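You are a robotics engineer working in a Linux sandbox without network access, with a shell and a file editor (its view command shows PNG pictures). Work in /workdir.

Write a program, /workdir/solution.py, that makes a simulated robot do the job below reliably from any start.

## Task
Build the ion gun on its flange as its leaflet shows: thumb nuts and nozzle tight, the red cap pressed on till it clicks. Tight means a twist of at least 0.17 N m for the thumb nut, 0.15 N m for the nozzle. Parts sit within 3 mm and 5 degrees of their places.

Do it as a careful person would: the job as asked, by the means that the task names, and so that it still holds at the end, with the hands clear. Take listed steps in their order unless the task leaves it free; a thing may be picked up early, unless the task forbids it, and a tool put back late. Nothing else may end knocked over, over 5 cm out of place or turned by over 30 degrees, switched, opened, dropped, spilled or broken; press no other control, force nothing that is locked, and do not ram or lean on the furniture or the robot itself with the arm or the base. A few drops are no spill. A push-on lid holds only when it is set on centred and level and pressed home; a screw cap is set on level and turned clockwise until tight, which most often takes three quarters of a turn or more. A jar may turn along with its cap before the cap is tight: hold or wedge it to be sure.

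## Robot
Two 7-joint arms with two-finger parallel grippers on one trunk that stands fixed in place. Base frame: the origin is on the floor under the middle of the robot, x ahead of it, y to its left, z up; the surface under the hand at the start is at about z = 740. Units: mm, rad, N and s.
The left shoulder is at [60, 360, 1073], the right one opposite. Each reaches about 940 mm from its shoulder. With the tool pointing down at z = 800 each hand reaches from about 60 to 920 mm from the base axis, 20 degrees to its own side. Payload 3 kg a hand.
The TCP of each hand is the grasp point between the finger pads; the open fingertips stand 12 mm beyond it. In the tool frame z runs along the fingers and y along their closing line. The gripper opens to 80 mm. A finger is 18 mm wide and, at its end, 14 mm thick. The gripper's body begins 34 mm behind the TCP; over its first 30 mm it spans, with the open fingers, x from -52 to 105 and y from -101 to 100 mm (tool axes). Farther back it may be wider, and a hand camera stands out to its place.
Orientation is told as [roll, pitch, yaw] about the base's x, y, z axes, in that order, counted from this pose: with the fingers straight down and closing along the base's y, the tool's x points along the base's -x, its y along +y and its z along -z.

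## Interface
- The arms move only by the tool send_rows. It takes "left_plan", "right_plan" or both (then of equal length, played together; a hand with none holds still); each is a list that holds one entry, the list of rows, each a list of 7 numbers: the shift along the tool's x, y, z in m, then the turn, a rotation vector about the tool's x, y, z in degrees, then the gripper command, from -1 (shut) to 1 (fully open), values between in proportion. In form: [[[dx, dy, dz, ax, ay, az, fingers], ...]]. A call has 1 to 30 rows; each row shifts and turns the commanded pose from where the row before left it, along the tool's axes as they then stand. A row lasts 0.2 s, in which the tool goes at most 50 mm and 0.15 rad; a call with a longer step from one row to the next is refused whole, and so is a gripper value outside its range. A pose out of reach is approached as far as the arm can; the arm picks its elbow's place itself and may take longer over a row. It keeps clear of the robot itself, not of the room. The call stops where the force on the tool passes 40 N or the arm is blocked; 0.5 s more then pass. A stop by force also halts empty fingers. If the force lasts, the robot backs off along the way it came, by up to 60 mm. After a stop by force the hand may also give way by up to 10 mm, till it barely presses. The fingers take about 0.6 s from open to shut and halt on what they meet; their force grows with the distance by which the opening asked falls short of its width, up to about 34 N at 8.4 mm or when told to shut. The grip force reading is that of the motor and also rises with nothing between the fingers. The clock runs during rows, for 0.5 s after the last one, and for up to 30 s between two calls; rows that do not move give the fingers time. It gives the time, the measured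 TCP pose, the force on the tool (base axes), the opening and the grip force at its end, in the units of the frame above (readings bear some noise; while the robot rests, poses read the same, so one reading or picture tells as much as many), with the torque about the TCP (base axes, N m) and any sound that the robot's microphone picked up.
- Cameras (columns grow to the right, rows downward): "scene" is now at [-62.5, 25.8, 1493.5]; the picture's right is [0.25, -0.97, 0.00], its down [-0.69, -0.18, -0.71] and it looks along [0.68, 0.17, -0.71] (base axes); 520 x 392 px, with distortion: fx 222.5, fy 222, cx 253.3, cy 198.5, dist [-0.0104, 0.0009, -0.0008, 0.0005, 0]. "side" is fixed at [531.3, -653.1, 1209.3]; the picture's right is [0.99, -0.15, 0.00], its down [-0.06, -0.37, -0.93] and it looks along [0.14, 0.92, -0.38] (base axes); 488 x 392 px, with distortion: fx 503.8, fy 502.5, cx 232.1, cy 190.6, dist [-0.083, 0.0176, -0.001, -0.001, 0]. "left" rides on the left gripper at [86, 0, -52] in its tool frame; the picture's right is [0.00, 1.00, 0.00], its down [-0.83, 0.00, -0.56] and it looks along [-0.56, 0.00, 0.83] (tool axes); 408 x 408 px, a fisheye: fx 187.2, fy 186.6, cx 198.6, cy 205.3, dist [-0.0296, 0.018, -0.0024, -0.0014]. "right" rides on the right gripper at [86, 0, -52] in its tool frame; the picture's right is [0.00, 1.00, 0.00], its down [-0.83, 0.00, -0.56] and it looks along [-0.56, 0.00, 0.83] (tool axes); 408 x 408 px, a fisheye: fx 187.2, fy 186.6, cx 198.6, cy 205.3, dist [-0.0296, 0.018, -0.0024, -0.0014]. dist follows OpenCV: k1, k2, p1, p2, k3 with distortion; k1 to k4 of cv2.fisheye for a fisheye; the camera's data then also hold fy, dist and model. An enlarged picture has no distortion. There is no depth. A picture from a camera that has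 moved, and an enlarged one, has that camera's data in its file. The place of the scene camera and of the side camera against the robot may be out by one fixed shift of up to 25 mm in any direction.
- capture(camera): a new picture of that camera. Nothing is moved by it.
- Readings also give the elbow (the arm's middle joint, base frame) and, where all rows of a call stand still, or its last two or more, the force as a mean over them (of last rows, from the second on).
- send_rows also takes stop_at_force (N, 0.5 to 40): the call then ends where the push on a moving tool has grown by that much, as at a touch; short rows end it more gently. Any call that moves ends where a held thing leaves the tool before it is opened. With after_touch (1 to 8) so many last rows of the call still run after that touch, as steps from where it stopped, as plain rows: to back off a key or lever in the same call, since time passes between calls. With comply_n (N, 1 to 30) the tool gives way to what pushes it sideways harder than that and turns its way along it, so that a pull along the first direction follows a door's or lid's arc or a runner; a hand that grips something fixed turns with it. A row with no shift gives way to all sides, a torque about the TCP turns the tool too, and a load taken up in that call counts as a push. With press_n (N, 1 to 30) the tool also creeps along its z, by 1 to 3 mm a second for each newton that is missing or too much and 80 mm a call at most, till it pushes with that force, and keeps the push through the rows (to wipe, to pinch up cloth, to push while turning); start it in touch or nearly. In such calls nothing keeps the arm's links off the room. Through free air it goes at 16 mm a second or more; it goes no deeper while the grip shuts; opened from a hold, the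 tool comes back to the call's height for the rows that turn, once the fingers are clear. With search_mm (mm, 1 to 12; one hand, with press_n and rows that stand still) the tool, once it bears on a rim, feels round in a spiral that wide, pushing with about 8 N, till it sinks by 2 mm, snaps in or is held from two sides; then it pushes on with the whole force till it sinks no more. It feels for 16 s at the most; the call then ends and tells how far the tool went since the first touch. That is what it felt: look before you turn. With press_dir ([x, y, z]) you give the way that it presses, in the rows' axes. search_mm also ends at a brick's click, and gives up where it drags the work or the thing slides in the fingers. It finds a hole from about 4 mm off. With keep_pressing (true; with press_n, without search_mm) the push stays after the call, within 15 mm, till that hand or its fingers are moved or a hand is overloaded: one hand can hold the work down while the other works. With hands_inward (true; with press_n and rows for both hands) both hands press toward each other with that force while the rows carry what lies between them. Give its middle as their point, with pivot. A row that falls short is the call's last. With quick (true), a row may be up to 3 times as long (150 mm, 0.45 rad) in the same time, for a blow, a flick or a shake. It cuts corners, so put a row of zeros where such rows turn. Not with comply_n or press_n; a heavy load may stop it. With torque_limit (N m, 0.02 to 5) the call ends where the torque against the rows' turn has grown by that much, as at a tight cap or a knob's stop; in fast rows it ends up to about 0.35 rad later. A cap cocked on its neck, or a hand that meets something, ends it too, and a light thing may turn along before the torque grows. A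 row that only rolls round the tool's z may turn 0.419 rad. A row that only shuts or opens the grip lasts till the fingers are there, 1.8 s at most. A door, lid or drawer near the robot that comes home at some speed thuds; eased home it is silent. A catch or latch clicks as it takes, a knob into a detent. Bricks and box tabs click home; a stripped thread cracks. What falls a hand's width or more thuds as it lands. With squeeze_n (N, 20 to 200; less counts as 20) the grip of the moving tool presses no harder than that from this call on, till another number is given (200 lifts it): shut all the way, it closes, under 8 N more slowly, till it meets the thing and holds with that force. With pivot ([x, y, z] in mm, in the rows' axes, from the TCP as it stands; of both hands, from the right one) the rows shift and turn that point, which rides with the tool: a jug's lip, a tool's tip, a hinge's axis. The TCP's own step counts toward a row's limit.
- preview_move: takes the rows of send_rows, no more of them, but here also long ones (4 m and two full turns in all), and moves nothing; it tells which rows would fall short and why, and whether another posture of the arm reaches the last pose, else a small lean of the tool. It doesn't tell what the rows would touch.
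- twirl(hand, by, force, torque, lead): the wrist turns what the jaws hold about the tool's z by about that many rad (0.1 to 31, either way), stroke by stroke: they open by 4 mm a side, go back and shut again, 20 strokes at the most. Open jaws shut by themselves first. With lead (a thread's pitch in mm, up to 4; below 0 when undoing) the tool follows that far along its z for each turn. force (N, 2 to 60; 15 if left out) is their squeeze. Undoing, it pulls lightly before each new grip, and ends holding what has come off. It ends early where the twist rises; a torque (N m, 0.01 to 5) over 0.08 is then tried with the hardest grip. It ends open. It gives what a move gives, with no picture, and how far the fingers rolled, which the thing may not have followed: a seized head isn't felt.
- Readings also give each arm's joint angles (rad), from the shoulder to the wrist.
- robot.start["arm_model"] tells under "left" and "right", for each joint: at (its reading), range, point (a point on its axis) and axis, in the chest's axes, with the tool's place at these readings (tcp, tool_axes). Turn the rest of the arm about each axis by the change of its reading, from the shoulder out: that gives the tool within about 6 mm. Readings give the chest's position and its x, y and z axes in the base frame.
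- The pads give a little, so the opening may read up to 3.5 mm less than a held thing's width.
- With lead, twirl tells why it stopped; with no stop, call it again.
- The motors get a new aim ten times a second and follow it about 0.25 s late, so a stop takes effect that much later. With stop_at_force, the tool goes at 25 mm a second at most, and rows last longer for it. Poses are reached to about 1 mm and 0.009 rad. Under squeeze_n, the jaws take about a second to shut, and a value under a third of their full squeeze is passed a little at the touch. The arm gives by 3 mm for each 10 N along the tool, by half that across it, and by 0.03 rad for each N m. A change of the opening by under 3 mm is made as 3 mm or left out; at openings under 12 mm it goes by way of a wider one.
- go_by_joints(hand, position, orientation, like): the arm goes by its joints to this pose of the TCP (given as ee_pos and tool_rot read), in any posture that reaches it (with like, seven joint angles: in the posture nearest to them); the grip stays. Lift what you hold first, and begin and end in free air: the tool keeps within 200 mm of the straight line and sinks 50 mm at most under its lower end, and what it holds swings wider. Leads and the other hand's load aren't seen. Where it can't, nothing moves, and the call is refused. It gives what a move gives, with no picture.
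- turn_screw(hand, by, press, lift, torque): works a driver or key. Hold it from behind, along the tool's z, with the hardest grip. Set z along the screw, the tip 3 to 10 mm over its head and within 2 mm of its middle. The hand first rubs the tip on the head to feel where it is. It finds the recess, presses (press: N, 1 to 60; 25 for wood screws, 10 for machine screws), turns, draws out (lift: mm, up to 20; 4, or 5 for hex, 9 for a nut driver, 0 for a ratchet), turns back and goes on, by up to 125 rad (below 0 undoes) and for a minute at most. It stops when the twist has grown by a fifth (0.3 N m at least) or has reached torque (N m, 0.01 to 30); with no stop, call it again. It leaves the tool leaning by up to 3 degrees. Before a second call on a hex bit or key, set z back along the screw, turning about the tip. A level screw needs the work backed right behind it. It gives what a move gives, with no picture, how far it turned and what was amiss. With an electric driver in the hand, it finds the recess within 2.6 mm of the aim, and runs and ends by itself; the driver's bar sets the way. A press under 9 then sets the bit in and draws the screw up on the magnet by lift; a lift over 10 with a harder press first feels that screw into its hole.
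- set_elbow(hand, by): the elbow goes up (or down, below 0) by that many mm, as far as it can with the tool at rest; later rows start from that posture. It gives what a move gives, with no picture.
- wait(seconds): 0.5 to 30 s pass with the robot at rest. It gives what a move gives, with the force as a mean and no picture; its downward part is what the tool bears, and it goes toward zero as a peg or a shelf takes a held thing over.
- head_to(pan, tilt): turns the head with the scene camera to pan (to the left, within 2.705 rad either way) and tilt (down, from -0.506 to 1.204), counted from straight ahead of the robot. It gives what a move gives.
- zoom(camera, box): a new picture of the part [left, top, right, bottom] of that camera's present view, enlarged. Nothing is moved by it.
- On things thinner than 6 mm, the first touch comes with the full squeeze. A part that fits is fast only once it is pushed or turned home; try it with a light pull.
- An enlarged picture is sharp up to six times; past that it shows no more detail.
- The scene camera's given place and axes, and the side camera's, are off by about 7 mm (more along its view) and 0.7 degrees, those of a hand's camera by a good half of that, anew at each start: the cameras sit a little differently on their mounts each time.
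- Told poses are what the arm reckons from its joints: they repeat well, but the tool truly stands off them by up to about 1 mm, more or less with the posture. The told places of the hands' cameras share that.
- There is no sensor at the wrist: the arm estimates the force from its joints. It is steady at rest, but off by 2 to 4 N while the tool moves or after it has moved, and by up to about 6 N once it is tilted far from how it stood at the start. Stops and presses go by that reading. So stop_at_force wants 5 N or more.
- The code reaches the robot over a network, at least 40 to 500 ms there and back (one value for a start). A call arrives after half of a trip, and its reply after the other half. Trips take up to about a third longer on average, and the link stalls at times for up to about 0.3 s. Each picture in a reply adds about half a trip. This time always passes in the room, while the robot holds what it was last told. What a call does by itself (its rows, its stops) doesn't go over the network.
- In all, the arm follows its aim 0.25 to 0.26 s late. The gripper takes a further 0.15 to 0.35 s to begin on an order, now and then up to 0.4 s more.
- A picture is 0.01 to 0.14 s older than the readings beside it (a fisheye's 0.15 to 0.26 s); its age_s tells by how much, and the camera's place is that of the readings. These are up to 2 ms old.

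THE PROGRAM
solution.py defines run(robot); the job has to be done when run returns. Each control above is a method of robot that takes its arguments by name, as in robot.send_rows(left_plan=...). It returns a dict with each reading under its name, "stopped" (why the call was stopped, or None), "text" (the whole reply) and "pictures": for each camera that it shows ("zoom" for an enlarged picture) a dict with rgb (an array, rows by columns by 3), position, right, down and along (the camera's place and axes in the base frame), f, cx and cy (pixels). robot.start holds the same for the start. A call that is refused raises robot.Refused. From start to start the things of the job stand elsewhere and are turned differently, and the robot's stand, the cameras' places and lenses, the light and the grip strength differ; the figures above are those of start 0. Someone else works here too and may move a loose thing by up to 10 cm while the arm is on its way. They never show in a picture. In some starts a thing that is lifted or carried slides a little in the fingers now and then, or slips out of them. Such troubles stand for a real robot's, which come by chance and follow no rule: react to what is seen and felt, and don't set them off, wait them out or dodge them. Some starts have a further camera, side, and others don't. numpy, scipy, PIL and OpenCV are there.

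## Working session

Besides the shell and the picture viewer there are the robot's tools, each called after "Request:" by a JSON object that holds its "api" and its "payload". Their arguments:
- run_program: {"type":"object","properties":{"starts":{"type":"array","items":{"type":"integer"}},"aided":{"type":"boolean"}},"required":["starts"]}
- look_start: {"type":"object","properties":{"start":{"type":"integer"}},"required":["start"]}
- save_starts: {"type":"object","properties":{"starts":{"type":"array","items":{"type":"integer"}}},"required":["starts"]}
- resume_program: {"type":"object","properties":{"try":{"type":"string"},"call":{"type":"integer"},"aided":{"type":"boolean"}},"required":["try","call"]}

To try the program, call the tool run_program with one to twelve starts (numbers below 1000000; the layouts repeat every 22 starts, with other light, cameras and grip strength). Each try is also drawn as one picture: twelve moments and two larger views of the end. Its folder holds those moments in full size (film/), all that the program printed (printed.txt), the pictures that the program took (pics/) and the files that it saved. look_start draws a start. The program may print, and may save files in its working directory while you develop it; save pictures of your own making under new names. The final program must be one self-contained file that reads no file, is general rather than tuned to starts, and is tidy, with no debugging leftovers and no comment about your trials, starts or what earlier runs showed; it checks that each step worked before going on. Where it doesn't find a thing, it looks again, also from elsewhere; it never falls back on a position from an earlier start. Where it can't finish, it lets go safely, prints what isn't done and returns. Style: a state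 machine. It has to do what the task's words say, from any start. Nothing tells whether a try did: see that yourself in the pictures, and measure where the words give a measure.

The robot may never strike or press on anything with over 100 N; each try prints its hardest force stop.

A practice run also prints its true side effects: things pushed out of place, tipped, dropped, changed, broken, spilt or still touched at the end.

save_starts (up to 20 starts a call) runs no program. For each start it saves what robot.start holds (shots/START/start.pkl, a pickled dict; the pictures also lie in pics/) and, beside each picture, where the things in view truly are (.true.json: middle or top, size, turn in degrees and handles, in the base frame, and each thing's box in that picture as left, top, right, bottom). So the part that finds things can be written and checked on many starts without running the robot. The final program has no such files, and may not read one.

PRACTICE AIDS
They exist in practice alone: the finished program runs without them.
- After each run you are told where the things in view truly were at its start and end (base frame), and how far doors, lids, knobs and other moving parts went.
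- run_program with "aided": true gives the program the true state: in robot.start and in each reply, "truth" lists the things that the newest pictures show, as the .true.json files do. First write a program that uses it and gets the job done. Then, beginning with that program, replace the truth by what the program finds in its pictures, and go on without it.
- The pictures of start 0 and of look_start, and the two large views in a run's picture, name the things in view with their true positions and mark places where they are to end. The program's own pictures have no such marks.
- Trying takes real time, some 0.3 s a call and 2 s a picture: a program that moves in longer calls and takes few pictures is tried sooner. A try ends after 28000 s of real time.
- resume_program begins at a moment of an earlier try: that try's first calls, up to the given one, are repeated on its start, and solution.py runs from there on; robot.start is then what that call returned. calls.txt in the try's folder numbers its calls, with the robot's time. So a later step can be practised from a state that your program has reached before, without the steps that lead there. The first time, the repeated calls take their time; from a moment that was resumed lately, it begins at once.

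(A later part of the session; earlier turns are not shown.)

```bash
cd /workdir && cat src/c_vision.py
```

```text
# --------------------------------------------------------------------------- pictures

CAMERA = Frame(np.array([86.0, 0, -52]), np.array([[0, -0.827, -0.562], [1, 0, 0], [0, -0.562, 0.827]]))

# Colours as (log red/green, log blue/green), after a white balance on the green table.
TABLE_TINT, MAT_TINT = np.array([-0.165, -0.21]), np.array([-0.30, 0.32])
TINTS = {
    "grey": [(0.03, -0.09), (0.0, -0.02), (0.05, -0.16)],
    "black": [(0.02, -0.05)],
    "pink": [(0.33, 0.0), (0.32, 0.14), (0.55, 0.03)],
    "brown": [(0.3, -0.35), (0.26, -0.18), (0.14, -0.33), (0.42, -0.62)],
    "copper": [(0.58, -0.65), (0.5, -0.45), (0.8, -0.95)],
    "brass": [(0.24, -0.95), (0.19, -0.7), (0.28, -1.25), (0.3, -1.6)],
    "red": [(1.3, -0.15), (1.05, 0.0), (1.6, -0.1)],
}


def sample(image, uv):
    uv = np.asarray(uv, np.float32)
    flat = uv.reshape(-1, 2)
    padded = np.zeros((-(-len(flat) // 1024) * 1024, 2), np.float32)
    padded[:len(flat)] = flat
    values = cv2.remap(image, padded.reshape(-1, 1024, 2), None, cv2.INTER_LINEAR)
    return values.reshape(len(padded), -1)[:len(flat)].reshape(uv.shape[:-1] + image.shape[2:])


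def tint_of(rgb):
    logs = np.log(np.maximum(rgb, 0) + 4)
    return logs[..., ::2] - logs[..., 1:2]


class View:
    """A picture without distortion, with its camera."""

    def __init__(self, rgb, frame, f, centre, known=None):
        self.rgb, self.frame, self.f, self.centre = rgb, frame, f, np.asarray(centre, float)
        self.known = np.ones(rgb.shape[:2], np.float32) if known is None else known
        self._worked_out = {}

    def without(self, mask):
        """The same view, with the masked pixels counted as unknown."""
        view = View(self.rgb, self.frame, self.f, self.centre, (self.known * (1 - mask)).astype(np.float32))
        view._worked_out = self._worked_out
        return view

    def project(self, points):
        local = self.frame.local(points)
        return self.centre + self.f * local[..., :2] / np.maximum(local[..., 2:], 1e-3)

    def scale(self, point):
        return self.f / self.frame.local(point)[2]

    def floor_points(self, z):
        """Where each pixel's ray comes down to this height."""
        pixels = grid(np.arange(self.known.shape[0]), np.arange(self.known.shape[1]))[..., ::-1]
        rays = np.dstack([(pixels - self.centre) / self.f, np.ones(self.known.shape)]) @ self.frame.rot.T
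        return self.frame.pos + rays * (self.frame.pos[2] - z) / np.maximum(-rays[..., 2:], 1e-3)

    def frames(self, point):
        uv = self.project(point)
        return (uv > 0).all() and (uv < self.known.shape[::-1]).all()

    def shows(self, points):
        return sample(self.known, self.project(points)) > 0.2

    def silhouette(self, hulls, offset=(0, 0), size=None):
        mask = np.zeros(self.rgb.shape[:2] if size is None else (size, size), np.float32)
        for hull in hulls:
            if self.frame.local(hull)[:, 2].min() > 1:
                corners = np.clip((self.project(hull) - offset) * 8, -2e5, 2e5).astype(np.int32)
                cv2.fillConvexPoly(mask, cv2.convexHull(corners), 1.0, shift=3)
        return mask

    def patch(self, point, radius, scale):
        """The part round a point, as a camera aimed at it would see it with `scale` pixels a mm."""
        along = unit(point - self.frame.pos)
        down = unit(np.cross(along, self.frame.rot[:, 0]))
        frame = Frame(self.frame.pos, np.stack([np.cross(down, along), down, along], 1))
        half, f = int(np.ceil(radius * scale)), scale * np.linalg.norm(point - self.frame.pos)
        source = np.array([[self.f, 0, self.centre[0]], [0, self.f, self.centre[1]], [0, 0, 1]])
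        warp = source @ self.frame.rot.T @ frame.rot @ np.linalg.inv([[f, 0, half], [0, f, half], [0, 0, 1]])
        shrink = self.scale(point) / scale
        rgb = cv2.GaussianBlur(self.rgb, (0, 0), 0.4 * shrink) if shrink > 1.3 else self.rgb
        size = (2 * half + 1,) * 2
        rgb = cv2.warpPerspective(rgb, warp, size, flags=cv2.INTER_CUBIC | cv2.WARP_INVERSE_MAP,
                                  borderMode=cv2.BORDER_REPLICATE)
        known = cv2.warpPerspective(self.known, warp, size, flags=cv2.INTER_LINEAR | cv2.WARP_INVERSE_MAP)
        return View(rgb, frame, f, (half, half), known)

    def edges(self):
        """Per pixel: (cos, sin) of twice the edge's direction, each up to 1, and the edge's squared contrast."""
        if "edges" not in self._worked_out:
            image = cv2.GaussianBlur(np.sqrt(np.maximum(self.rgb, 0) + 8), (0, 0), 1.0)
            image = 2 * image - image.mean(2, keepdims=True)
            gx, gy = (cv2.Sobel(image, cv2.CV_32F, *d, scale=1 / 8) for d in ((1, 0), (0, 1)))
            xx, xy, yy = (gx * gx).sum(2), (gx * gy).sum(2), (gy * gy).sum(2)
            power = xx + yy
            floor = max(0.03, 6 * np.median(power))
            self._worked_out["edges"] = np.dstack([(xx - yy) / (power + floor), 2 * xy / (power + floor), power])
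        return self._worked_out["edges"]

    def ground(self):
        """How far each pixel's tint is from the table's and from the mat's."""
        tint = tint_of(cv2.GaussianBlur(self.rgb, (0, 0), 0.7))
        return np.linalg.norm(tint - TABLE_TINT, axis=2), np.linalg.norm(tint - MAT_TINT, axis=2)

    def evidence(self, colour):
        """1 where a pixel has a part's colour, -1 where it is table or mat, in between for other things."""
        if colour not in self._worked_out:
            rgb = cv2.GaussianBlur(self.rgb, (0, 0), 0.7)
            tint = tint_of(rgb)
            span = MAT_TINT - TABLE_TINT
            share = np.clip((tint - TABLE_TINT) @ span / (span @ span), 0, 1)
            off_ground = np.linalg.norm(tint - TABLE_TINT - share[..., None] * span, axis=2) / (1 + 0.7 * share)
            solid = np.clip((off_ground - 0.06) / 0.07, 0, 1)
            off = np.min([np.linalg.norm(tint - t, axis=2) / (0.11 + 0.12 * np.hypot(*t)) for t in TINTS[colour]], 0)
            own = np.clip(1.8 - off, 0, 1)
            if colour in ("grey", "black"):
                dark = np.clip((85 - rgb.mean(2)) / 20, 0, 1)
                own *= dark if colour == "black" else 1 - 0.7 * dark
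            self._worked_out[colour] = (solid * (0.6 + 1.4 * own) - 1).astype(np.float32)
        return self._worked_out[colour] * self.known


def strokes(shape, frame, view, covers=()):
    """The shape's edges in a view: own points, pixels, unit normals and lengths in pixels."""
    points, tangents = shape.outline(frame.local(view.frame.pos))
    for cover, where in covers:
        seen = ~cover.hides(where.local(frame(points)), where.local(view.frame.pos))
        points, tangents = points[seen], tangents[seen]
    uv = view.project(frame(points))
    along = view.project(frame(points + tangents)) - uv
    return points, uv, unit(along[:, ::-1] * (1, -1)), np.linalg.norm(along, axis=1)


def doubled(normals):
    return np.stack([normals[:, 0] ** 2 - normals[:, 1] ** 2, 2 * normals[:, 0] * normals[:, 1]], 1)


EDGE_PRICE, AREA_WORTH = 0.3, 0.15


def search(shape, colour, views, frames, shifts, scale, covers=()):
    """Tries each frame at each of its shifts. Returns (score, frame) for each one's best shift, best first."""
    centre = np.mean([frame(shape.middle) for frame in frames], 0)
    half = int(np.ceil(1.15 * shape.size * scale)) + 2
    spread = max(np.linalg.norm(frame(shape.middle) - centre) for frame in frames)
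    spread += np.linalg.norm(shifts, axis=1).max() + 2
    totals = np.zeros((len(frames), len(shifts)))
    for view in views:
        patch = view.patch(centre, half / scale + spread, scale)
        area = patch.evidence(colour) * AREA_WORTH / scale ** 2 if colour else np.zeros_like(patch.known)
        known = cv2.GaussianBlur(patch.known, (0, 0), 1.0)
        image = np.dstack([patch.edges()[..., :2] * known[..., None], known, area]).astype(np.float32)
        for total, frame in zip(totals, frames):
            middle = frame(shape.middle)
            corner = patch.project(middle) - half
            _, uv, normals, lengths = strokes(shape, frame, patch, covers)
            template = np.zeros((2 * half + 1, 2 * half + 1, 4), np.float32)
            u, v = np.clip(np.round(uv - corner).astype(int), 0, 2 * half).T
            worth = np.column_stack([doubled(normals), np.full(len(uv), -EDGE_PRICE), np.zeros(len(uv))])
            np.add.at(template, (v, u), worth * lengths[:, None] / scale)
            if colour:
                template[..., 3] = patch.silhouette([frame(h) for h in shape.hulls], corner, 2 * half + 1)
            total += sample(cv2.matchTemplate(image, template, cv2.TM_CCORR), patch.project(middle + shifts) - half)
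    found = [(total.max() / len(views), frame.shifted(shifts[total.argmax()])) for total, frame in zip(totals, frames)]
    return sorted(found, key=lambda item: -item[0])


def refine(shape, views, place, leeway, reaches, covers=()):
    """Pulls the shape's edges onto those of the pictures.

    place(values, view) gives the shape's frame; each value is expected within its `leeway`
    of zero. Each round looks for edges as many mm away as its entry in `reaches` says.
    """
    leeway = np.asarray(leeway, float)
    values = np.zeros(len(leeway))
    for reach in reaches:
        normal_matrix, pull = np.diag(leeway ** -2), -values * leeway ** -2
        for view in views:
            frame = place(values, view)
            points, uv, normals, lengths = strokes(shape, frame, view, covers)
            if not len(points):
                continue
            scale = view.scale(frame(shape.middle))
            span = max(reach * scale, 1.5)
            steps = np.arange(-np.ceil(2 * span) - 1, np.ceil(2 * span) + 2) / 2
            edges = sample(view.edges(), uv[:, None] + steps[:, None] * normals[:, None])
            facing = np.maximum((edges[..., :2] * doubled(normals)[:, None]).sum(2), 0)
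            contrast = np.sqrt(edges[..., 2])
            peak = (contrast[:, 1:-1] >= contrast[:, :-2]) & (contrast[:, 1:-1] > contrast[:, 2:])
            merit = peak * (facing ** 2 * contrast ** 0.5 * np.exp(-(steps / span) ** 2))[:, 1:-1]
            row, best = np.arange(len(uv)), merit.argmax(1) + 1
            before, at, after = (contrast[row, best + k] for k in (-1, 0, 1))
            miss = (steps[best] + 0.25 * (after - before) / np.maximum(2 * at - before - after, 1e-6)) / scale
            weight = (merit.max(1) > 0) * facing[row, best] ** 2 * lengths / scale * sample(view.known, uv)
            weight /= (0.3 + 0.6 / scale) ** 2 * (1 + (miss / (0.5 * span / scale)) ** 2)
            slopes = np.stack([((view.project(place(values + 1e-3 * step, view)(points)) - uv) * normals).sum(1)
                               for step in np.diag(leeway)], 1) / (1e-3 * leeway * scale)
            normal_matrix += slopes.T @ (slopes * weight[:, None])
            pull += slopes.T @ (weight * np.where(weight > 0, miss, 0))
        values = values + np.linalg.solve(normal_matrix, pull)
    return values


def judge(shape, colour, views, frame, covers=()):
    """How much of the pictures the shape explains there, and the share of its edges that they show."""
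    score = shown = length = 0.0
    for view in views:
        _, uv, normals, lengths = strokes(shape, frame, view, covers)
        if not len(uv):
            continue
        scale = view.scale(frame(shape.middle))
        lengths = lengths / scale * sample(view.known, uv)
        edges = sample(view.edges(), uv)
        strength = (edges[:, :2] * doubled(normals)).sum(1)
        score += lengths @ (strength - EDGE_PRICE)
        shown, length = shown + lengths @ strength, length + lengths.sum()
        if colour:
            inside = view.silhouette([frame(hull) for hull in shape.hulls])
            score += AREA_WORTH * (inside * view.evidence(colour)).sum() / scale ** 2
    return score / len(views), shown / max(length, 1e-6)


def nudged(frame, about, shift, spin):
    """The frame turned by `spin` about its own point `about`, then shifted."""
    rot = turn(spin) @ frame.rot
    return Frame(frame(about) + shift - rot @ about, rot)
```

```bash
cd /workdir && cat src/e_bench.py
```

```text
# --------------------------------------------------------------------------- the bench

def depth_inside(polygon, points):
    """How far inside a convex, counter-clockwise polygon the points are; negative outside."""
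    inward = unit(np.roll(polygon, -1, 0) - polygon)[:, ::-1] * (-1, 1)
    return (np.asarray(points)[..., :2] @ inward.T - (polygon * inward).sum(1)).min(-1)


def mosaic(views, images, points):
    """The mean of the images at each point, over the views that show it."""
    total, count = np.zeros(points.shape[:-1]), np.zeros(points.shape[:-1])
    for view, image in zip(views, images):
        uv = view.project(points)
        known = sample(view.known, uv)
        total, count = total + known * sample(image.astype(np.float32), uv), count + known
    return (total / np.maximum(count, 0.5)).astype(np.float32)


def patch_outline(mask, points):
    """The points round the mask's largest patch."""
    mask = cv2.morphologyEx(mask.astype(np.uint8), cv2.MORPH_OPEN, np.ones((5, 5), np.uint8))
    contours, _ = cv2.findContours(mask, cv2.RETR_EXTERNAL, cv2.CHAIN_APPROX_NONE)
    if not contours:
        raise Trouble("the table and its mat were not seen")
    columns, rows = max(contours, key=cv2.contourArea)[:, 0].T
    return points[rows, columns, :2].astype(np.float32)


def orientations(kind):
    """The ways that a part can lie, coarsely: first the usual ones, then those that lean on something."""
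    if kind.plate:
        leans = [polar(tilt * DEG, a * DEG) for tilt in (14, 28) for a in range(0, 360, 45)]
        return [[turn(lean) @ turn_z(spin * DEG) for lean in group for spin in range(0, 120, step)]
                for group, step in (([np.zeros(3)], 6), (leans, 12))]

    def tilted(tilts):
        counts = [(tilt, max(1, round(16 * np.sin(tilt * DEG)))) for tilt in tilts if tilt <= 90 or not kind.either_way]
        return [turn_z(2 * np.pi * k / count) @ turn_y(tilt * DEG) for tilt, count in counts for k in range(count)]
    return [tilted((0, 90, 180)), tilted((22, 45, 68, 112, 135, 158))]


class Bench:
    """What is known of the table, the mat, the flange and the things on them."""
    AREA = (440, 1000), (-640, 800)

    def __init__(self):
        self.flange = Frame(np.array([0, 0, 740 + MAT_HEIGHT + FLANGE_HEIGHT]))
        self.kit = self.flange      # where the flange stood at first, which tells where the mat lies
        self.table = None           # its outline
        self.loose = []             # things
        self.built = []             # the seats that are filled

    @property
    def mat(self):
        return self.kit(MAT)[:, :2]

    @property
    def mat_z(self):
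        return self.kit.pos[2] - FLANGE_HEIGHT

    @property
    def table_z(self):
        return self.mat_z - MAT_HEIGHT

    @property
    def travel_z(self):
        """A height for the TCP at which a held part clears the finished gun."""
        return self.flange.pos[2] + 145

    def with_loose(self, gone, *new):
        """The bench as it would be without one thing, and with others."""
        bench = copy(self)
        bench.loose = [thing for thing in self.loose if thing is not gone] + list(new)
        return bench

    def floor(self, points, margin=0.0):
        """The height of the table or the mat under the points."""
        return np.where(depth_inside(self.mat, points) > -margin, self.mat_z, self.table_z)

    def plane(self, z=0.0, step=2.0):
        return grid(*(np.arange(*span, step) for span in self.AREA), [z])[:, :, 0]

    def find_table(self, views):
        points = self.plane(self.table_z)
        covered = mosaic(views, [(table < 0.13) | (mat < 0.2) for table, mat in (v.ground() for v in views)], points)
        outline = cv2.convexHull(patch_outline(covered > 0.5, points))
        self.table = cv2.approxPolyDP(outline, 2, True)[:, 0].astype(float)

    def find_flange(self, views):
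        """Finds the flange by its holes, in the middle of the blue mat."""
        points = self.plane(self.mat_z)
        blue = mosaic(views, [view.ground()[1] < 0.2 for view in views], points) > 0.7
        place = np.r_[cv2.minAreaRect(patch_outline(blue, points))[0], self.flange.pos[2]]
        frames = [Frame(place, turn_z(yaw * DEG)) for yaw in range(-180, 180, 3)]
        shifts = grid(np.arange(-20, 21), np.arange(-20, 21), (-6, 0, 6)).reshape(-1, 3)
        holes = place + np.array(HOLES)
        near = sorted(views, key=lambda view: -view.scale(place) * view.shows(holes).mean() ** 2)[:3]
        score, found = search(FLANGE, None, near, frames, shifts, 0.7)[0]
        if score < 10:
            raise Trouble("the flange was not seen")
        self.flange = self.kit = Frame(np.r_[found.pos[:2], place[2]], found.rot)

    def seated(self, seat, height=None):
        """A part's frame at its seat, or over it at this height."""
        return self.flange @ Frame(np.r_[seat.at, seat.home if height is None else height])

    def covers(self):
        return [(FLANGE, self.flange)] + [(seat.kind.shape, self.seated(seat)) for seat in self.built]

    def fixtures(self):
        return self.covers() + [(FITTINGS, self.kit)]

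    def obstacles(self, near, without=None):
        """Points on all that stands round a place, the mat's edges included."""
        corners = self.kit(MAT)
        points = [np.linspace(a, b, 200) for a, b in zip(corners, np.roll(corners, 1, 0))]
        points += [frame(shape.skin) for shape, frame in self.fixtures()]
        points = np.vstack(points + [thing.skin for thing in self.loose if thing is not without])
        return points[np.linalg.norm(points[:, :2] - near[:2], axis=1) < 150]

    def masked(self, view):
        """The view without the gun and the mat's fittings."""
        return view.without(view.silhouette([frame(hull) for shape, frame in self.fixtures() for hull in shape.hulls]))

    def wary_of_label(self, view):
        """The view without the label's outline, and with little trust in its lettering."""
        depth = depth_inside(self.kit(LABEL)[:, :2], view.floor_points(self.mat_z))
        return view.without(np.where(np.abs(depth) < 1.5, 0.9, 0.7 * (depth > 0)))

    def seeds(self, kind, views, points):
        """The places where the views agree that there is enough of this kind's colour."""
        shape = kind.shape
        width = 56 if kind.plate else min(2 * shape.radius, max(shape.height, 1.4 * shape.radius))
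        step = points[1, 0, 0] - points[0, 0, 0]
        evidence = [np.maximum(view.evidence(kind.colour), 0) for view in views]
        points, floor = points.copy(), self.floor(points)
        masses, lifts = [], np.array([shape.height / 2, min(shape.radius, 12.0)])
        for lift in lifts:
            points[..., 2] = floor + lift
            mass = mosaic(views, evidence, points) * (depth_inside(self.table, points) > 3)
            masses.append(cv2.GaussianBlur(mass, (0, 0), 0.25 * width / step, borderType=cv2.BORDER_CONSTANT))
        points[..., 2], mass = floor + lifts[np.argmax(masses, 0)], np.max(masses, 0)
        window = np.ones((int(0.7 * width / step) * 2 + 1,) * 2, np.uint8)
        peaks = (mass >= cv2.dilate(mass, window)) & (mass > 0.3)
        return points[peaks][np.argsort(-mass[peaks])]

    def fit(self, kind, seed, views):
        """The pose near the seed in which this kind explains the views best, or None."""
        shape = kind.shape
        around = seed + grid(*[np.array([-0.5, 0, 0.5]) * shape.radius] * 2, [0]).reshape(-1, 3)
        views = sorted((view for view in views if view.shows(around).mean() > 0.3),
                       key=lambda view: -view.scale(seed) * view.shows(around).mean() ** 2)[:3]
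        if not views:
            return None
        scale = np.clip(min(view.scale(seed) for view in views), 1.5, 3.5)
        patches = [view.patch(seed, shape.size + 16, scale) for view in views]
        offsets = np.arange(-1, 1.01, 0.1) * np.clip(0.6 * shape.size, 4, 18)
        edge = depth_inside(self.mat, seed)
        levels = [0.0] if edge < -shape.size - 5 else [MAT_HEIGHT] if edge > shape.size else [0, 4, 8, MAT_HEIGHT]
        best = None
        for rots in orientations(kind):
            frames = [Frame(np.r_[(seed - rot @ shape.middle)[:2], self.table_z - (shape.corners @ rot[2]).min()], rot)
                      for rot in rots]
            coarse = search(shape, kind.colour, views, frames, grid(offsets, offsets, levels).reshape(-1, 3),
                            np.clip(16 / shape.size, 0.7, 1.6))
            things = [self.polish(kind, frame, patches) for _, frame in coarse[:4]]
            best = max(things + [best] * bool(best), key=lambda thing: thing.score)
            if best.match > 0.85 or best.score < 0:
                break
        return best

    def polish(self, kind, frame, views):
        """Refines a pose. One that rests flat or on its side is preferred to one that leans."""
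        shape = kind.shape

        def settled(start, leeway, reaches):
            def place(values, _=None):
                return nudged(start, shape.middle, values[:3], values[3:])
            found = place(refine(shape, views, place, leeway, reaches))
            score, match = judge(shape, kind.colour, views, found)
            corners = found(shape.corners)
            gap = (corners[:, 2] - self.floor(corners, -1.5)).min()
            return Thing(kind, found, score - 4 * max(0, abs(gap) - 1.5), match)

        best = settled(frame, [3, 3, 2, 0.3, 0.3, 0.3], (2.5, 1.8, 1.2, 0.8, 0.6))
        frame = best.frame
        lean = wrap(frame.tilt, np.pi / 2)
        if abs(lean) < 15 * DEG:
            frame = nudged(frame, shape.middle, np.zeros(3), lean * unit(np.cross(frame.axis, UP)))
            frame = frame.shifted((self.floor(best.middle) - frame(shape.corners)[:, 2].min()) * UP)
            resting = settled(frame, [2, 2, 0.3, 1e-4, 1e-4, 0.3], (1.5, 1.0, 0.6))
            if resting.score > 0.93 * best.score:
                best = resting
        if kind.either_way and best.frame.axis[2] < 0:
            best.frame = Frame(best.frame((0, 0, shape.height)), best.frame.rot @ turn_y(np.pi))
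        return best

    def detect(self, views, kinds, points, expected=(), others=()):
        """The things that the views show over a grid of points.

        Those `expected` are first tried where they were; `others` are known and left out.
        """
        def worth(thing):
            near = [view for view in views if view.frames(thing.middle)]
            return judge(thing.kind.shape, thing.kind.colour, near, thing.frame)[0] if near else 0

        def explain(thing):
            hulls = [thing.frame(hull) for hull in thing.kind.shape.hulls]
            for k, view in enumerate(views):
                mask = cv2.dilate(view.silhouette(hulls), np.ones((5, 5), np.uint8))
                views[k], seeding[k] = view.without(mask), seeding[k].without(mask)

        def take_best(trials, least_match):
            trials = [(worth(trial), trial) for trial in trials if trial and trial.match > least_match]
            for score, trial in sorted(trials, key=lambda item: -item[0]):
                inside = trial.middle + 0.6 * (trial.skin - trial.middle)
                if trial.score > 22 and worth(trial) > max(0.5 * score, 8) \
                        and not any(thing.contains(inside) for thing in things):
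                    things.append(trial)
                    explain(trial)

        views, things = [self.masked(view) for view in views], []
        seeding = [view.without(depth_inside(self.table, view.floor_points(self.table_z)) < 2) for view in views]
        views = [self.wary_of_label(view) for view in views]
        for other in others:
            explain(other)
        take_best([self.polish(thing.kind, thing.frame, views) for thing in expected], 0.75)
        for group in ([kind for kind in kinds if kind.plate], [kind for kind in kinds if not kind.plate]):
            take_best([self.fit(kind, seed, views) for kind in group for seed in self.seeds(kind, seeding, points)], 0.4)
        return things

    def confirm(self, thing, view):
        """The small level shift that brings a thing to where the view shows it; None if it isn't there."""
        shape, views = thing.kind.shape, [self.wary_of_label(self.masked(view))]
        covers = [(other.kind.shape, other.frame) for other in self.loose
                  if other is not thing and np.linalg.norm(other.middle - thing.middle) < 100]

        def place(values, _=None):
            return thing.frame.shifted(np.r_[values, 0])
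        shift = refine(shape, views, place, [2, 2], (2, 1.2, 0.8, 0.6), covers)
        match = judge(shape, thing.kind.colour, views, place(shift), covers)[1]
        return np.r_[shift, 0] if match > 0.55 * thing.match and np.linalg.norm(shift) < 3 else None

    def sight_flange(self, view, covers=()):
        """Follows the flange, which can shift and turn a little between its blocks."""
        covers = self.covers()[1:] + list(covers)

        def settled(start):
            def place(values, _=None):
                return nudged(start, np.zeros(3), np.r_[values[:2], 0], values[2] * UP)
            found = place(refine(FLANGE, [view], place, [1.5, 1.5, 0.02], (1.8, 1.2, 0.8, 0.6), covers))
            return judge(FLANGE, None, [view], found, covers)[1], found

        match, found = settled(self.flange)
        if match < 0.6:
            frames = [self.flange @ Frame(np.zeros(3), turn_z(yaw * DEG)) for yaw in np.arange(-28, 28.1, 1.4)]
            shifts = grid(*[np.arange(-4, 4.1, 0.5)] * 2, [0]).reshape(-1, 3)
            match, found = settled(search(FLANGE, None, [view], frames, shifts, 1.5, covers)[0][1])
        if match > 0.45:
            self.flange = found
        return match > 0.45

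    def rise(self, seat, view):
        """How far over its seat the view shows the part; None if it doesn't show it."""
        shape, colour, covers = seat.kind.shape, seat.kind.colour, self.covers()
        shifts = np.outer(np.arange(-2, seat.entry - seat.home + 3, 0.4), UP)
        start = search(shape, colour, [view], [self.seated(seat)], shifts, 2.0, covers)[0][1]

        def place(values, _=None):
            return nudged(start, np.zeros(3), values[:3], values[3] * UP)
        found = place(refine(shape, [view], place, [0.3, 0.3, 2, 0.01], (1.2, 0.8, 0.6), covers))
        match = judge(shape, colour, [view], found, covers)[1]
        return self.flange.local(found.pos)[2] - seat.home if match > 0.4 else None


def measure_held(hand, kind, held):
    """Looks at the part in the fingers, which was taken at `held`. Returns its frame in the tool's.

    One picture tells little about depth, so a part that has moved is taken to have slid downward.
    """
    shape, tool = kind.shape, hand.frame
    expected = tool @ held
    views = [hand.look(expected(shape.middle), shape.size + 9)]
    ray, closing = unit(expected(shape.middle) - views[0].frame.pos), tool.rot[:, 1]
    axes, pinched = np.stack([np.cross(closing, UP), closing, UP]), expected.local(tool((0, 0, 6)))

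    def settled(start, leeway):
        def moved(values):
            return nudged(start, pinched, values[:3] @ axes, values[3] * start.axis + values[4] * closing)

        def place(values, _=None):
            return moved(values).shifted(values[5] * ray)
        values = refine(shape, views, place, leeway, (1.5, 1.0, 0.6, 0.4))
        return *judge(shape, kind.colour, views, place(values)), moved(values)

    score, match, found = settled(expected, [0.1, 0.2, 1.0, 0.05, 0.01, 3])
    swung = [nudged(expected, pinched, np.zeros(3), angle * DEG * closing) for angle in range(-24, 25, 4)]
    shifts = np.outer(np.arange(-10, 5, 0.25), UP)
    slid = search(shape, kind.colour, views, swung, shifts, np.clip(40 / shape.size, 1.2, 4))[0][1]
    other = settled(slid, [0.1, 0.2, 2, 0.1, 0.1, 3])
    if other[0] > 1.1 * score:
        score, match, found = other
    if match < 0.4:
        raise Trouble(f"the {kind.name} is not seen in the fingers")
    return tool.inverse() @ found


MOUNT_LEEWAY = np.array([20, 20, 10, 0.2, 6, 6, 6, 0.02, 0.02, 0.02])


def corrections(flange, values):
    """The flange and the camera's mount that ten values stand for."""
    return Frame(flange.pos + values[:3], turn_z(values[3]) @ flange.rot), Frame(values[4:7], turn(values[7:]))


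def misplaced(flange, values, view):
    """Where the flange seems to be to a view that lacks the correction of its mount."""
    flange, mount = corrections(flange, values)
    return view.frame @ mount.inverse() @ view.frame.inverse() @ flange


def calibrate(hand, bench, shots):
    """Finds how the camera sits on its mount from pictures of the flange's holes. Returns the flange's frame."""
    hand.mount = Frame(np.zeros(3))
    start, marks = bench.flange, FLANGE.points[::8]
    offsets = np.arange(-14, 14.1, 0.7)
    frames = [Frame(start.pos, turn_z(yaw * DEG) @ start.rot) for yaw in (-3, 0, 3)]
    views, sightings = [], []
    for view in map(hand.view, shots):
        _, rough = search(FLANGE, None, [view], frames, grid(offsets, offsets, [0.0]).reshape(-1, 3), 1.0)[0]

        def free(values, _=None):
            return nudged(rough, np.zeros(3), values[:3], values[3:])
        seen = free(refine(FLANGE, [view], free, [5, 5, 5, 0.01, 0.01, 0.05], (2.5, 2, 1.2, 0.8)))
        if judge(FLANGE, None, [view], seen)[1] > 0.5:
            views.append(view)
            sightings.append(view.project(seen(marks)))
    if len(views) < 4:
        raise Trouble(f"the {hand.side} camera did not see the flange well")

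    def misses(values):
        return np.concatenate([(view.project(misplaced(start, values, view)(marks)) - uv).ravel()
                               for view, uv in zip(views, sightings)] + [values / MOUNT_LEEWAY])
    first = least_squares(misses, 0 * MOUNT_LEEWAY, x_scale=MOUNT_LEEWAY, loss="soft_l1").x
    values = first + refine(FLANGE, views, lambda more, view: misplaced(start, first + more, view), MOUNT_LEEWAY,
                            (1.2, 0.8, 0.6))
    if np.median([judge(FLANGE, None, [view], misplaced(start, values, view))[1] for view in views]) < 0.5:
        raise Trouble(f"the {hand.side} camera's pictures of the flange do not agree")
    flange, hand.mount = corrections(start, values)
    return flange
```

```bash
cd /workdir && cat src/f_plan.py
```

```text
# --------------------------------------------------------------------------- planning

LOOK_HEIGHT = 115.0     # of the TCP over the flange, where the empty hand clears the finished gun


def viewpoints(hand, bench, point, distances):
    """Poses within reach from which the hand's camera sees the point."""
    poses = []
    for yaw, pitch, off, distance in product(np.arange(-180, 106, 15) * DEG * hand.outward, (-0.45, -0.2, 0.05, 0.3),
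                                             (-0.55, -0.2, 0.15), distances):
        rot = tool_rot(yaw, pitch)
        ray = rot @ CAMERA.rot @ (0, np.sin(off), np.cos(off))
        pose = Pose(point - distance * ray - rot @ CAMERA.pos, yaw, pitch)
        if ray[2] < -0.6 and pose.pos[2] > bench.flange.pos[2] + LOOK_HEIGHT and hand.strain(pose) < 0.8:
            poses.append(pose)
    return poses


def telling_viewpoints(hand, bench, count):
    """The viewpoints of the flange that together tell most about how the camera sits on its mount."""
    poses = viewpoints(hand, bench, bench.flange.pos, (190, 250, 330))
    marks, slopes = FLANGE.points[::16], []
    for pose in poses:
        view = View(np.zeros((1, 1)), pose.frame @ CAMERA, 1000, (0, 0))
        moved = [view.project(misplaced(bench.flange, step, view)(marks)) for step in np.diag(MOUNT_LEEWAY) * 1e-3]
        slope = (np.array(moved) - view.project(bench.flange(marks))).reshape(len(moved), -1) * 1e3
        slopes.append(slope @ slope.T)
    chosen, known = [], np.eye(len(MOUNT_LEEWAY))
    while poses and len(chosen) < count:
        best = np.argmax([np.linalg.slogdet(known + slope)[1] for slope in slopes])
        chosen.append(poses.pop(best))
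        known = known + slopes.pop(best)
    return sorted(chosen, key=lambda pose: -pose.yaw * hand.outward)


def spread_views(hand, bench, point, radius, count, distance=175):
    """Views of the point, past the gun and from well apart, with little turning of the wrist."""
    poses = [pose for pose in viewpoints(hand, bench, point, (distance, 1.35 * distance))
             if np.linalg.norm((point - bench.flange.pos)[:2]) < 60
             or not GUN.hides(bench.flange.local(point[None]), bench.flange.local(pose.frame(CAMERA.pos)))[0]]
    rays = np.array([point - pose.frame(CAMERA.pos) for pose in poses]).reshape(-1, 3)
    yaws = np.array([pose.yaw for pose in poses])
    merit = -np.array([0.2 * abs(pose.pitch) + 0.2 * hand.strain(pose) for pose in poses])
    merit -= np.linalg.norm(rays, axis=1) / 400 + np.abs(unit(rays)[:, 2] + 0.8)
    views, apart = [], np.full(len(poses), 0.75)
    for _ in range(min(len(poses), count + 8)):
        best = np.argmax(merit + apart - 0.15 * np.abs(yaws - hand.pose.yaw))
        merit[best] = -np.inf
        path = hand.route(poses[best], bench.flange.pos[2] + LOOK_HEIGHT)
        if path:
            hand.move(*path)
            views.append(hand.look(point, radius))
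            apart = np.minimum(apart, np.linalg.norm(unit(rays) - unit(rays[best]), axis=1))
        else:
            merit -= 0.5 * (np.abs(yaws - yaws[best]) < 0.3)
        if len(views) == count:
            break
    return views


def clearance(frame, boxes, points):
    """The distance from the boxes, which ride on the frame, to the nearest point; 30 at the most."""
    local = frame.local(points)
    local = local[((local > boxes[:, :3].min(0) - 30) & (local < boxes[:, 3:].max(0) + 30)).all(1)][:, None]
    beyond = np.maximum(boxes[:, :3] - local, local - boxes[:, 3:]).astype(np.float32)
    return float((np.linalg.norm(np.maximum(beyond, 0), axis=2) + np.minimum(beyond.max(2), 0)).min(initial=30))


def room(bench, pose, gap, points, own=None, lifts=(0, 12)):
    """How clear of the points the hand stays as it comes down to the pose; 0 if it meets the floor or `own`."""
    frame, boxes = pose.frame, gripper_boxes(gap)
    corners = frame(box_corners(boxes).reshape(-1, 3))
    if (corners[:, 2] - bench.floor(corners)).min() < 0.9 or (own is not None and clearance(frame, boxes, own) < 0.7):
        return 0.0
    points, least = points[points[:, 2] > corners[:, 2].min() - 6], np.inf
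    for lift in lifts:
        if least > 0:
            least = min(least, clearance(frame.shifted(lift * UP), boxes, points))
    return least


def pinch(point, yaw, pitch, tip, offset=0.0):
    """The pose with the pads' middle `offset` past the point and their lowest corner at the height `tip`."""
    middle = np.r_[point[:2], tip + 9 * (np.cos(pitch) + abs(np.sin(pitch)))] + polar(offset, yaw)
    return Pose(middle - 3 * tool_rot(yaw, pitch)[:, 2], yaw, pitch)


def squared(kind, held):
    """A part's frame in the tool once the fingers have shut on its sides."""
    middle = kind.shape.middle
    return nudged(held, middle, -held(middle) * (0, 1, 0), np.cross(held.axis, unit(held.axis * (1, 0, 1))))


def upright_pitch(held):
    return float(np.arctan2(held.axis[0], -held.axis[2]))


def upright_at(held, foot, yaw):
    """The pose that holds the part upright with its foot at this place."""
    pitch = upright_pitch(held)
    return Pose(foot - tool_rot(yaw, pitch) @ held.pos, yaw, pitch)


@dataclass(eq=False)
class Plan:
    """How to take a thing, and where to bring it: to its seat, or to a free spot if it has none."""
    hand: Hand
    thing: Thing
    take: Pose
    held: Frame         # the thing in the tool's frame
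    width: float        # of the thing between the fingers
    gap: float          # to which the fingers open round it
    cost: float
    put: Pose = None
    seat: Seat = None
    by_ends: bool = False
    turns_left: int = 0     # quarter turns until the thing stands upright, once it is put down


ENOUGH_ROOM = 1.2
SLACKS, LET_GO = (9.0, 5.0), 5.0    # by which the fingers open wider than a part: to take it, and at its seat
PITCHES = np.array([-33, -22, -10, 0, 15, 32, 38, 43, 48]) * DEG


def tight(clear):
    return 6 / max(clear, 0.1)


def roomy_gap(bench, pose, width, points, own):
    """The opening with which the hand best gets round a thing, and the cost of that; (None, inf) if it can't."""
    for slack in SLACKS:
        clear = room(bench, pose, width + slack, points, own)
        if clear > ENOUGH_ROOM:
            return width + slack, tight(clear) + 0.6 * (SLACKS[0] - slack)
    return None, np.inf


def fitting_plans(hands, bench, thing, seat):
    """The ways to bring an upright part straight to its seat, best first."""
    kind, plans = thing.kind, []
    if thing.frame.tilt > 7 * DEG:
        return plans
    width, own = 2 * kind.grip[0], thing.skin
    around, gun = bench.obstacles(thing.middle, thing), bench.obstacles(bench.flange.pos, thing)
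    for rank, (tip, pitch, offset) in enumerate(product(seat.tips, np.array(seat.pitches) * DEG, seat.offsets)):
        if len(plans) > 60 and rank >= len(seat.offsets) * len(seat.pitches):
            break
        grip = pinch(np.zeros(3), 0, pitch, tip, offset).frame.inverse()
        foot = bench.flange(np.r_[seat.at, max(seat.home, seat.lowest - tip)])
        takes, puts = [], []
        for step in range(24):
            for hand in hands:
                for yaw in hand.yaws(bench.flange.heading + step * 15 * DEG):
                    put = upright_at(grip, foot, yaw)
                    strain = max(hand.strain(put), hand.strain(put.at_height(bench.travel_z)))
                    if strain < 0.9:
                        puts.append((hand, step, put, strain))
                for yaw in hand.yaws(thing.frame.heading * kind.plate + step * 15 * DEG):
                    lean = np.arctan2(thing.frame.axis @ polar(1, yaw), thing.frame.axis[2])
                    middle = tool_rot(yaw, pitch + lean) @ grip(kind.shape.middle)
                    take = Pose(thing.middle - middle, yaw, pitch + lean)
                    if hand.strain(take) < 0.9:
                        takes.append((hand, step, take, hand.strain(take)))
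        at_seat = {step: room(bench, put, width + LET_GO, gun, lifts=range(0, 90, 10))
                   for step, put in {step: put for _, step, put, _ in puts}.items()}
        if max(at_seat.values(), default=0) <= ENOUGH_ROOM:
            continue
        at_thing = {step: roomy_gap(bench, take, width, around, own)
                    for step, take in {step: take for _, step, take, _ in takes}.items()}
        for hand, step, take, strain in takes:
            gap, cost = at_thing[step]
            ends = [(tight(at_seat[end]) + 2 * far + 0.3 * abs(put.yaw - take.yaw), put) for other, end, put, far in puts
                    if other is hand and at_seat[end] > ENOUGH_ROOM and not (kind.plate and (end - step) % 8)]
            if gap and ends:
                more, put = min(ends, key=lambda end: end[0])
                cost += more + 2 * strain + 0.25 * rank + 0.3 * abs(offset) + hand.pose.apart(take) / 500
                plans.append(Plan(hand, thing, take, squared(kind, take.frame.inverse() @ thing.frame), width, gap,
                                  cost, put, seat))
    return sorted(plans, key=lambda plan: plan.cost)


def setting_down(kind, held):
    """The pitch at which to set a held part down, the cost of that, and the quarter turns that are then left to do.

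    The part is stood upright if the wrist gets near enough to that, else laid on its side,
    from where the next hold stands it up.
    """
    upright = upright_pitch(held)
    goals = [(upright, 0), (upright + np.pi, 0 if kind.either_way else 2), (upright + np.pi / 2, 1),
             (upright - np.pi / 2, 1)]
    options = []
    for goal, left in goals[:1] if kind.plate else goals:
        pitch = np.clip(wrap(goal), PITCHES[0], PITCHES[-1])
        short = abs(wrap(goal) - pitch) / DEG
        options.append((pitch, 12 * left + (short / 7) ** 2 + abs(pitch) + 100 * (short > 18), left))
    return min(options, key=lambda option: option[1])


def holds(hands, bench, thing):
    """The ways to take a thing in order to set it down better, without regard to what stands round it.

    Each one's `put` is meant for a spot at the origin.
    """
    kind, frame = thing.kind, thing.frame
    radius, bottom, top = kind.grip
    band = frame(np.outer(np.linspace(bottom, top, 21), UP))
    lying = np.arctan2(frame.axis[1], frame.axis[0])
    yaws = np.r_[lying, lying + np.pi, bench.kit.heading + np.arange(24) * 15 * DEG]
    ways = [(yaw, False) for yaw in yaws if abs(frame.axis @ polar(1, yaw + np.pi / 2)) < 0.14]
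    if abs(frame.tilt - np.pi / 2) < 20 * DEG:
        ways += [(lying + np.pi / 2, True), (lying - np.pi / 2, True)]
    floor = bench.floor(thing.middle[None])[0]
    tips = [tip for tip in floor + np.arange(-10.5, 24, 2.5) if tip > bench.table_z + 1]
    plans = []
    for (yaw, by_ends), pitch in product(ways, PITCHES):
        arms = [(hand, way, strain) for hand in hands for way in hand.yaws(yaw)
                if (strain := hand.strain(Pose(thing.middle + 9 * UP, way, pitch))) < 1]
        for offset, tip in product((0, 3, -3, 6, -6), tips if arms else ()):
            take = pinch(thing.middle if by_ends else band[10], yaw, pitch, tip, offset)
            held = take.frame.inverse() @ frame
            x, _, z = (held(kind.shape.middle) if by_ends else take.frame.local(band)).T
            if by_ends:
                contact = 8 * (abs(x) < 6 and -3 < z < 9) - 0.4 * abs(offset)
            else:
                contact = ((np.abs(x) < 8.2) & (z > -5.2) & (z < 11.2)).mean() * (top - bottom)
            if contact < 4.5:
                continue
            if by_ends:
                width, (put_pitch, cost, left) = kind.shape.height, (pitch, 15 + abs(pitch), 1)
            else:
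                width, askew, held = 2 * radius, abs(held.axis[1]), squared(kind, held)
                put_pitch, cost, left = setting_down(kind, held)
                cost += 20 * askew
            rot = tool_rot(0, put_pitch)
            lowest = (held(kind.shape.corners) @ rot[2]).min()
            drop = max(0.4, 1.6 + lowest - (box_corners(gripper_boxes(width)) @ rot[2]).min())
            if drop > 7 or cost > 100:
                continue
            put = Pose(np.r_[-(rot @ held(kind.shape.middle))[:2], drop - lowest], 0, put_pitch)
            cost += 0.7 * drop + 0.8 * max(0, 9 - contact) + abs(pitch) + 0.1 * abs(offset)
            for hand, way, strain in arms:
                pose = Pose(take.pos, way, pitch)
                plans.append(Plan(hand, thing, pose, held, width, 0, cost + 2 * strain + hand.pose.apart(pose) / 500,
                                  put, by_ends=by_ends, turns_left=left))
    return sorted(plans, key=lambda plan: plan.cost)


def free_spots(bench, thing, mover, fitters):
    """Places on the mat where the mover can set a thing down and one of the fitters can take it, best first."""
    spots = bench.kit(grid(np.arange(-120, 121, 12), np.arange(-300, 301, 12), [-FLANGE_HEIGHT]).reshape(-1, 3))
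    points = np.vstack([bench.kit(FITTINGS.skin)] + [other.skin for other in bench.loose if other is not thing])
    free = np.minimum(cKDTree(points[:, :2]).query(spots[:, :2])[0], depth_inside(bench.mat, spots) - 5)
    free -= thing.kind.shape.size
    good = (free > 6) & (np.linalg.norm(spots - bench.flange.pos, axis=1) > 130)
    costs = []
    for spot, clear in zip(spots[good], free[good]):
        pose = Pose(spot + 20 * UP)
        strain = max(mover.strain(pose), min(hand.strain(pose) for hand in fitters))
        costs.append(150 / clear + 6 * strain ** 2 + spot[0] / 100 + np.linalg.norm(spot - thing.middle) / 300)
    chosen = []
    for spot in spots[good][np.argsort(costs)]:
        if len(chosen) < 8 and all(np.linalg.norm(spot - other) > 35 for other in chosen):
            chosen.append(spot)
    return chosen


def at_rest(bench, kind, frame):
    """Where a part that is let go at this frame settles on the mat."""
    shape = kind.shape
    frame = nudged(frame, shape.middle, np.zeros(3), wrap(frame.tilt, np.pi / 2) * unit(np.cross(frame.axis, UP)))
    if kind.either_way and frame.axis[2] < -0.5:
        frame = Frame(frame.pos)
    return Thing(kind, frame.shifted((bench.mat_z - frame(shape.corners)[:, 2].min()) * UP))


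def strain_to_stand(hands, thing):
    """The least strain with which a hand can take a lying part so as to stand it up."""
    heading = np.arctan2(thing.frame.axis[1], thing.frame.axis[0])
    ways = [(heading, PITCHES[-1]), (heading + np.pi, PITCHES[0])]
    ways += [(yaw + np.pi, pitch) for yaw, pitch in ways if thing.kind.either_way]
    return min(hand.strain(Pose(thing.middle, way, pitch)) for yaw, pitch in ways for hand in hands
               for way in hand.yaws(yaw))


def placed(hands, bench, plan, spot):
    """The plan with the best pose over the spot for letting go, or None."""
    points, options = bench.obstacles(spot, plan.thing), []
    for yaw in np.arange(-210, 121, 30) * DEG * plan.hand.outward:
        put = Pose(spot + turn_z(yaw) @ plan.put.pos, yaw, plan.put.pitch)
        strain = max(plan.hand.strain(put), plan.hand.strain(put.at_height(bench.travel_z)))
        if strain < 0.8 and (clear := room(bench, put, plan.width + 14, points)) > 4:
            if plan.turns_left == 1:
                strain += 2 * strain_to_stand(hands, at_rest(bench, plan.thing.kind, put.frame @ plan.held))
            options.append((3 * tight(clear) + 3 * strain + 0.3 * abs(yaw - plan.take.yaw), put))
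    return replace(plan, put=min(options, key=lambda option: option[0])[1]) if options else None


def moving_plans(hands, bench, thing, fitters, turns_left=2):
    """The ways to bring a thing to a free spot with no more than so many quarter turns left to do, best first."""
    around, own, plans = bench.obstacles(thing.middle, thing), thing.skin, []
    for plan in holds(hands, bench, thing):
        if len(plans) > 5 and plan.cost > sorted(other.cost for other in plans)[5]:
            break
        if plan.turns_left <= turns_left:
            plan.gap, cost = roomy_gap(bench, plan.take, plan.width, around, own)
            plan.cost += cost
            plans += [plan] * bool(plan.gap)
    plans = sorted(plans, key=lambda plan: plan.cost)[:6]
    spots = {hand: free_spots(bench, thing, hand, fitters) for hand in {plan.hand for plan in plans}}
    pairs = [(plan.cost + rank, plan, spot) for plan in plans for rank, spot in enumerate(spots[plan.hand])]
    return filter(None, (placed(hands, bench, *pair[1:]) for pair in sorted(pairs, key=lambda pair: pair[0])))


def plans_toward(hands, bench, thing, seat, turns_left=2):
    """The next steps that bring a thing to its seat, best first. A move counts if there is a way on from its end."""
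    yield from fitting_plans(hands, bench, thing, seat)[:12]
    if turns_left < 0:
        return
    over_seat = Pose(bench.seated(seat, seat.home + 20).pos, 0, seat.pitches[0] * DEG)
    fitters = [hand for hand in hands if hand.strain(over_seat) <= max(0.8, min(h.strain(over_seat) for h in hands))]
    for plan in islice(moving_plans(hands, bench, thing, fitters, turns_left), 4 + 4 * turns_left):
        moved = at_rest(bench, thing.kind, plan.put.frame @ plan.held)
        if any(plans_toward(hands, bench.with_loose(thing, moved), moved, seat, plan.turns_left - 1)):
            yield plan


def in_the_way(hands, bench, thing, seat):
    """The neighbours of a thing that can't be taken: first one without which it could be, then the nearest."""
    near = sorted((other for other in bench.loose if other is not thing),
                  key=lambda other: np.linalg.norm(other.middle - thing.middle))
    near = [other for other in near[:4] if np.linalg.norm(other.middle - thing.middle) < 130]
    yield from (other for other in near if any(plans_toward(hands, bench.with_loose(other), thing, seat)))
    yield from near
```

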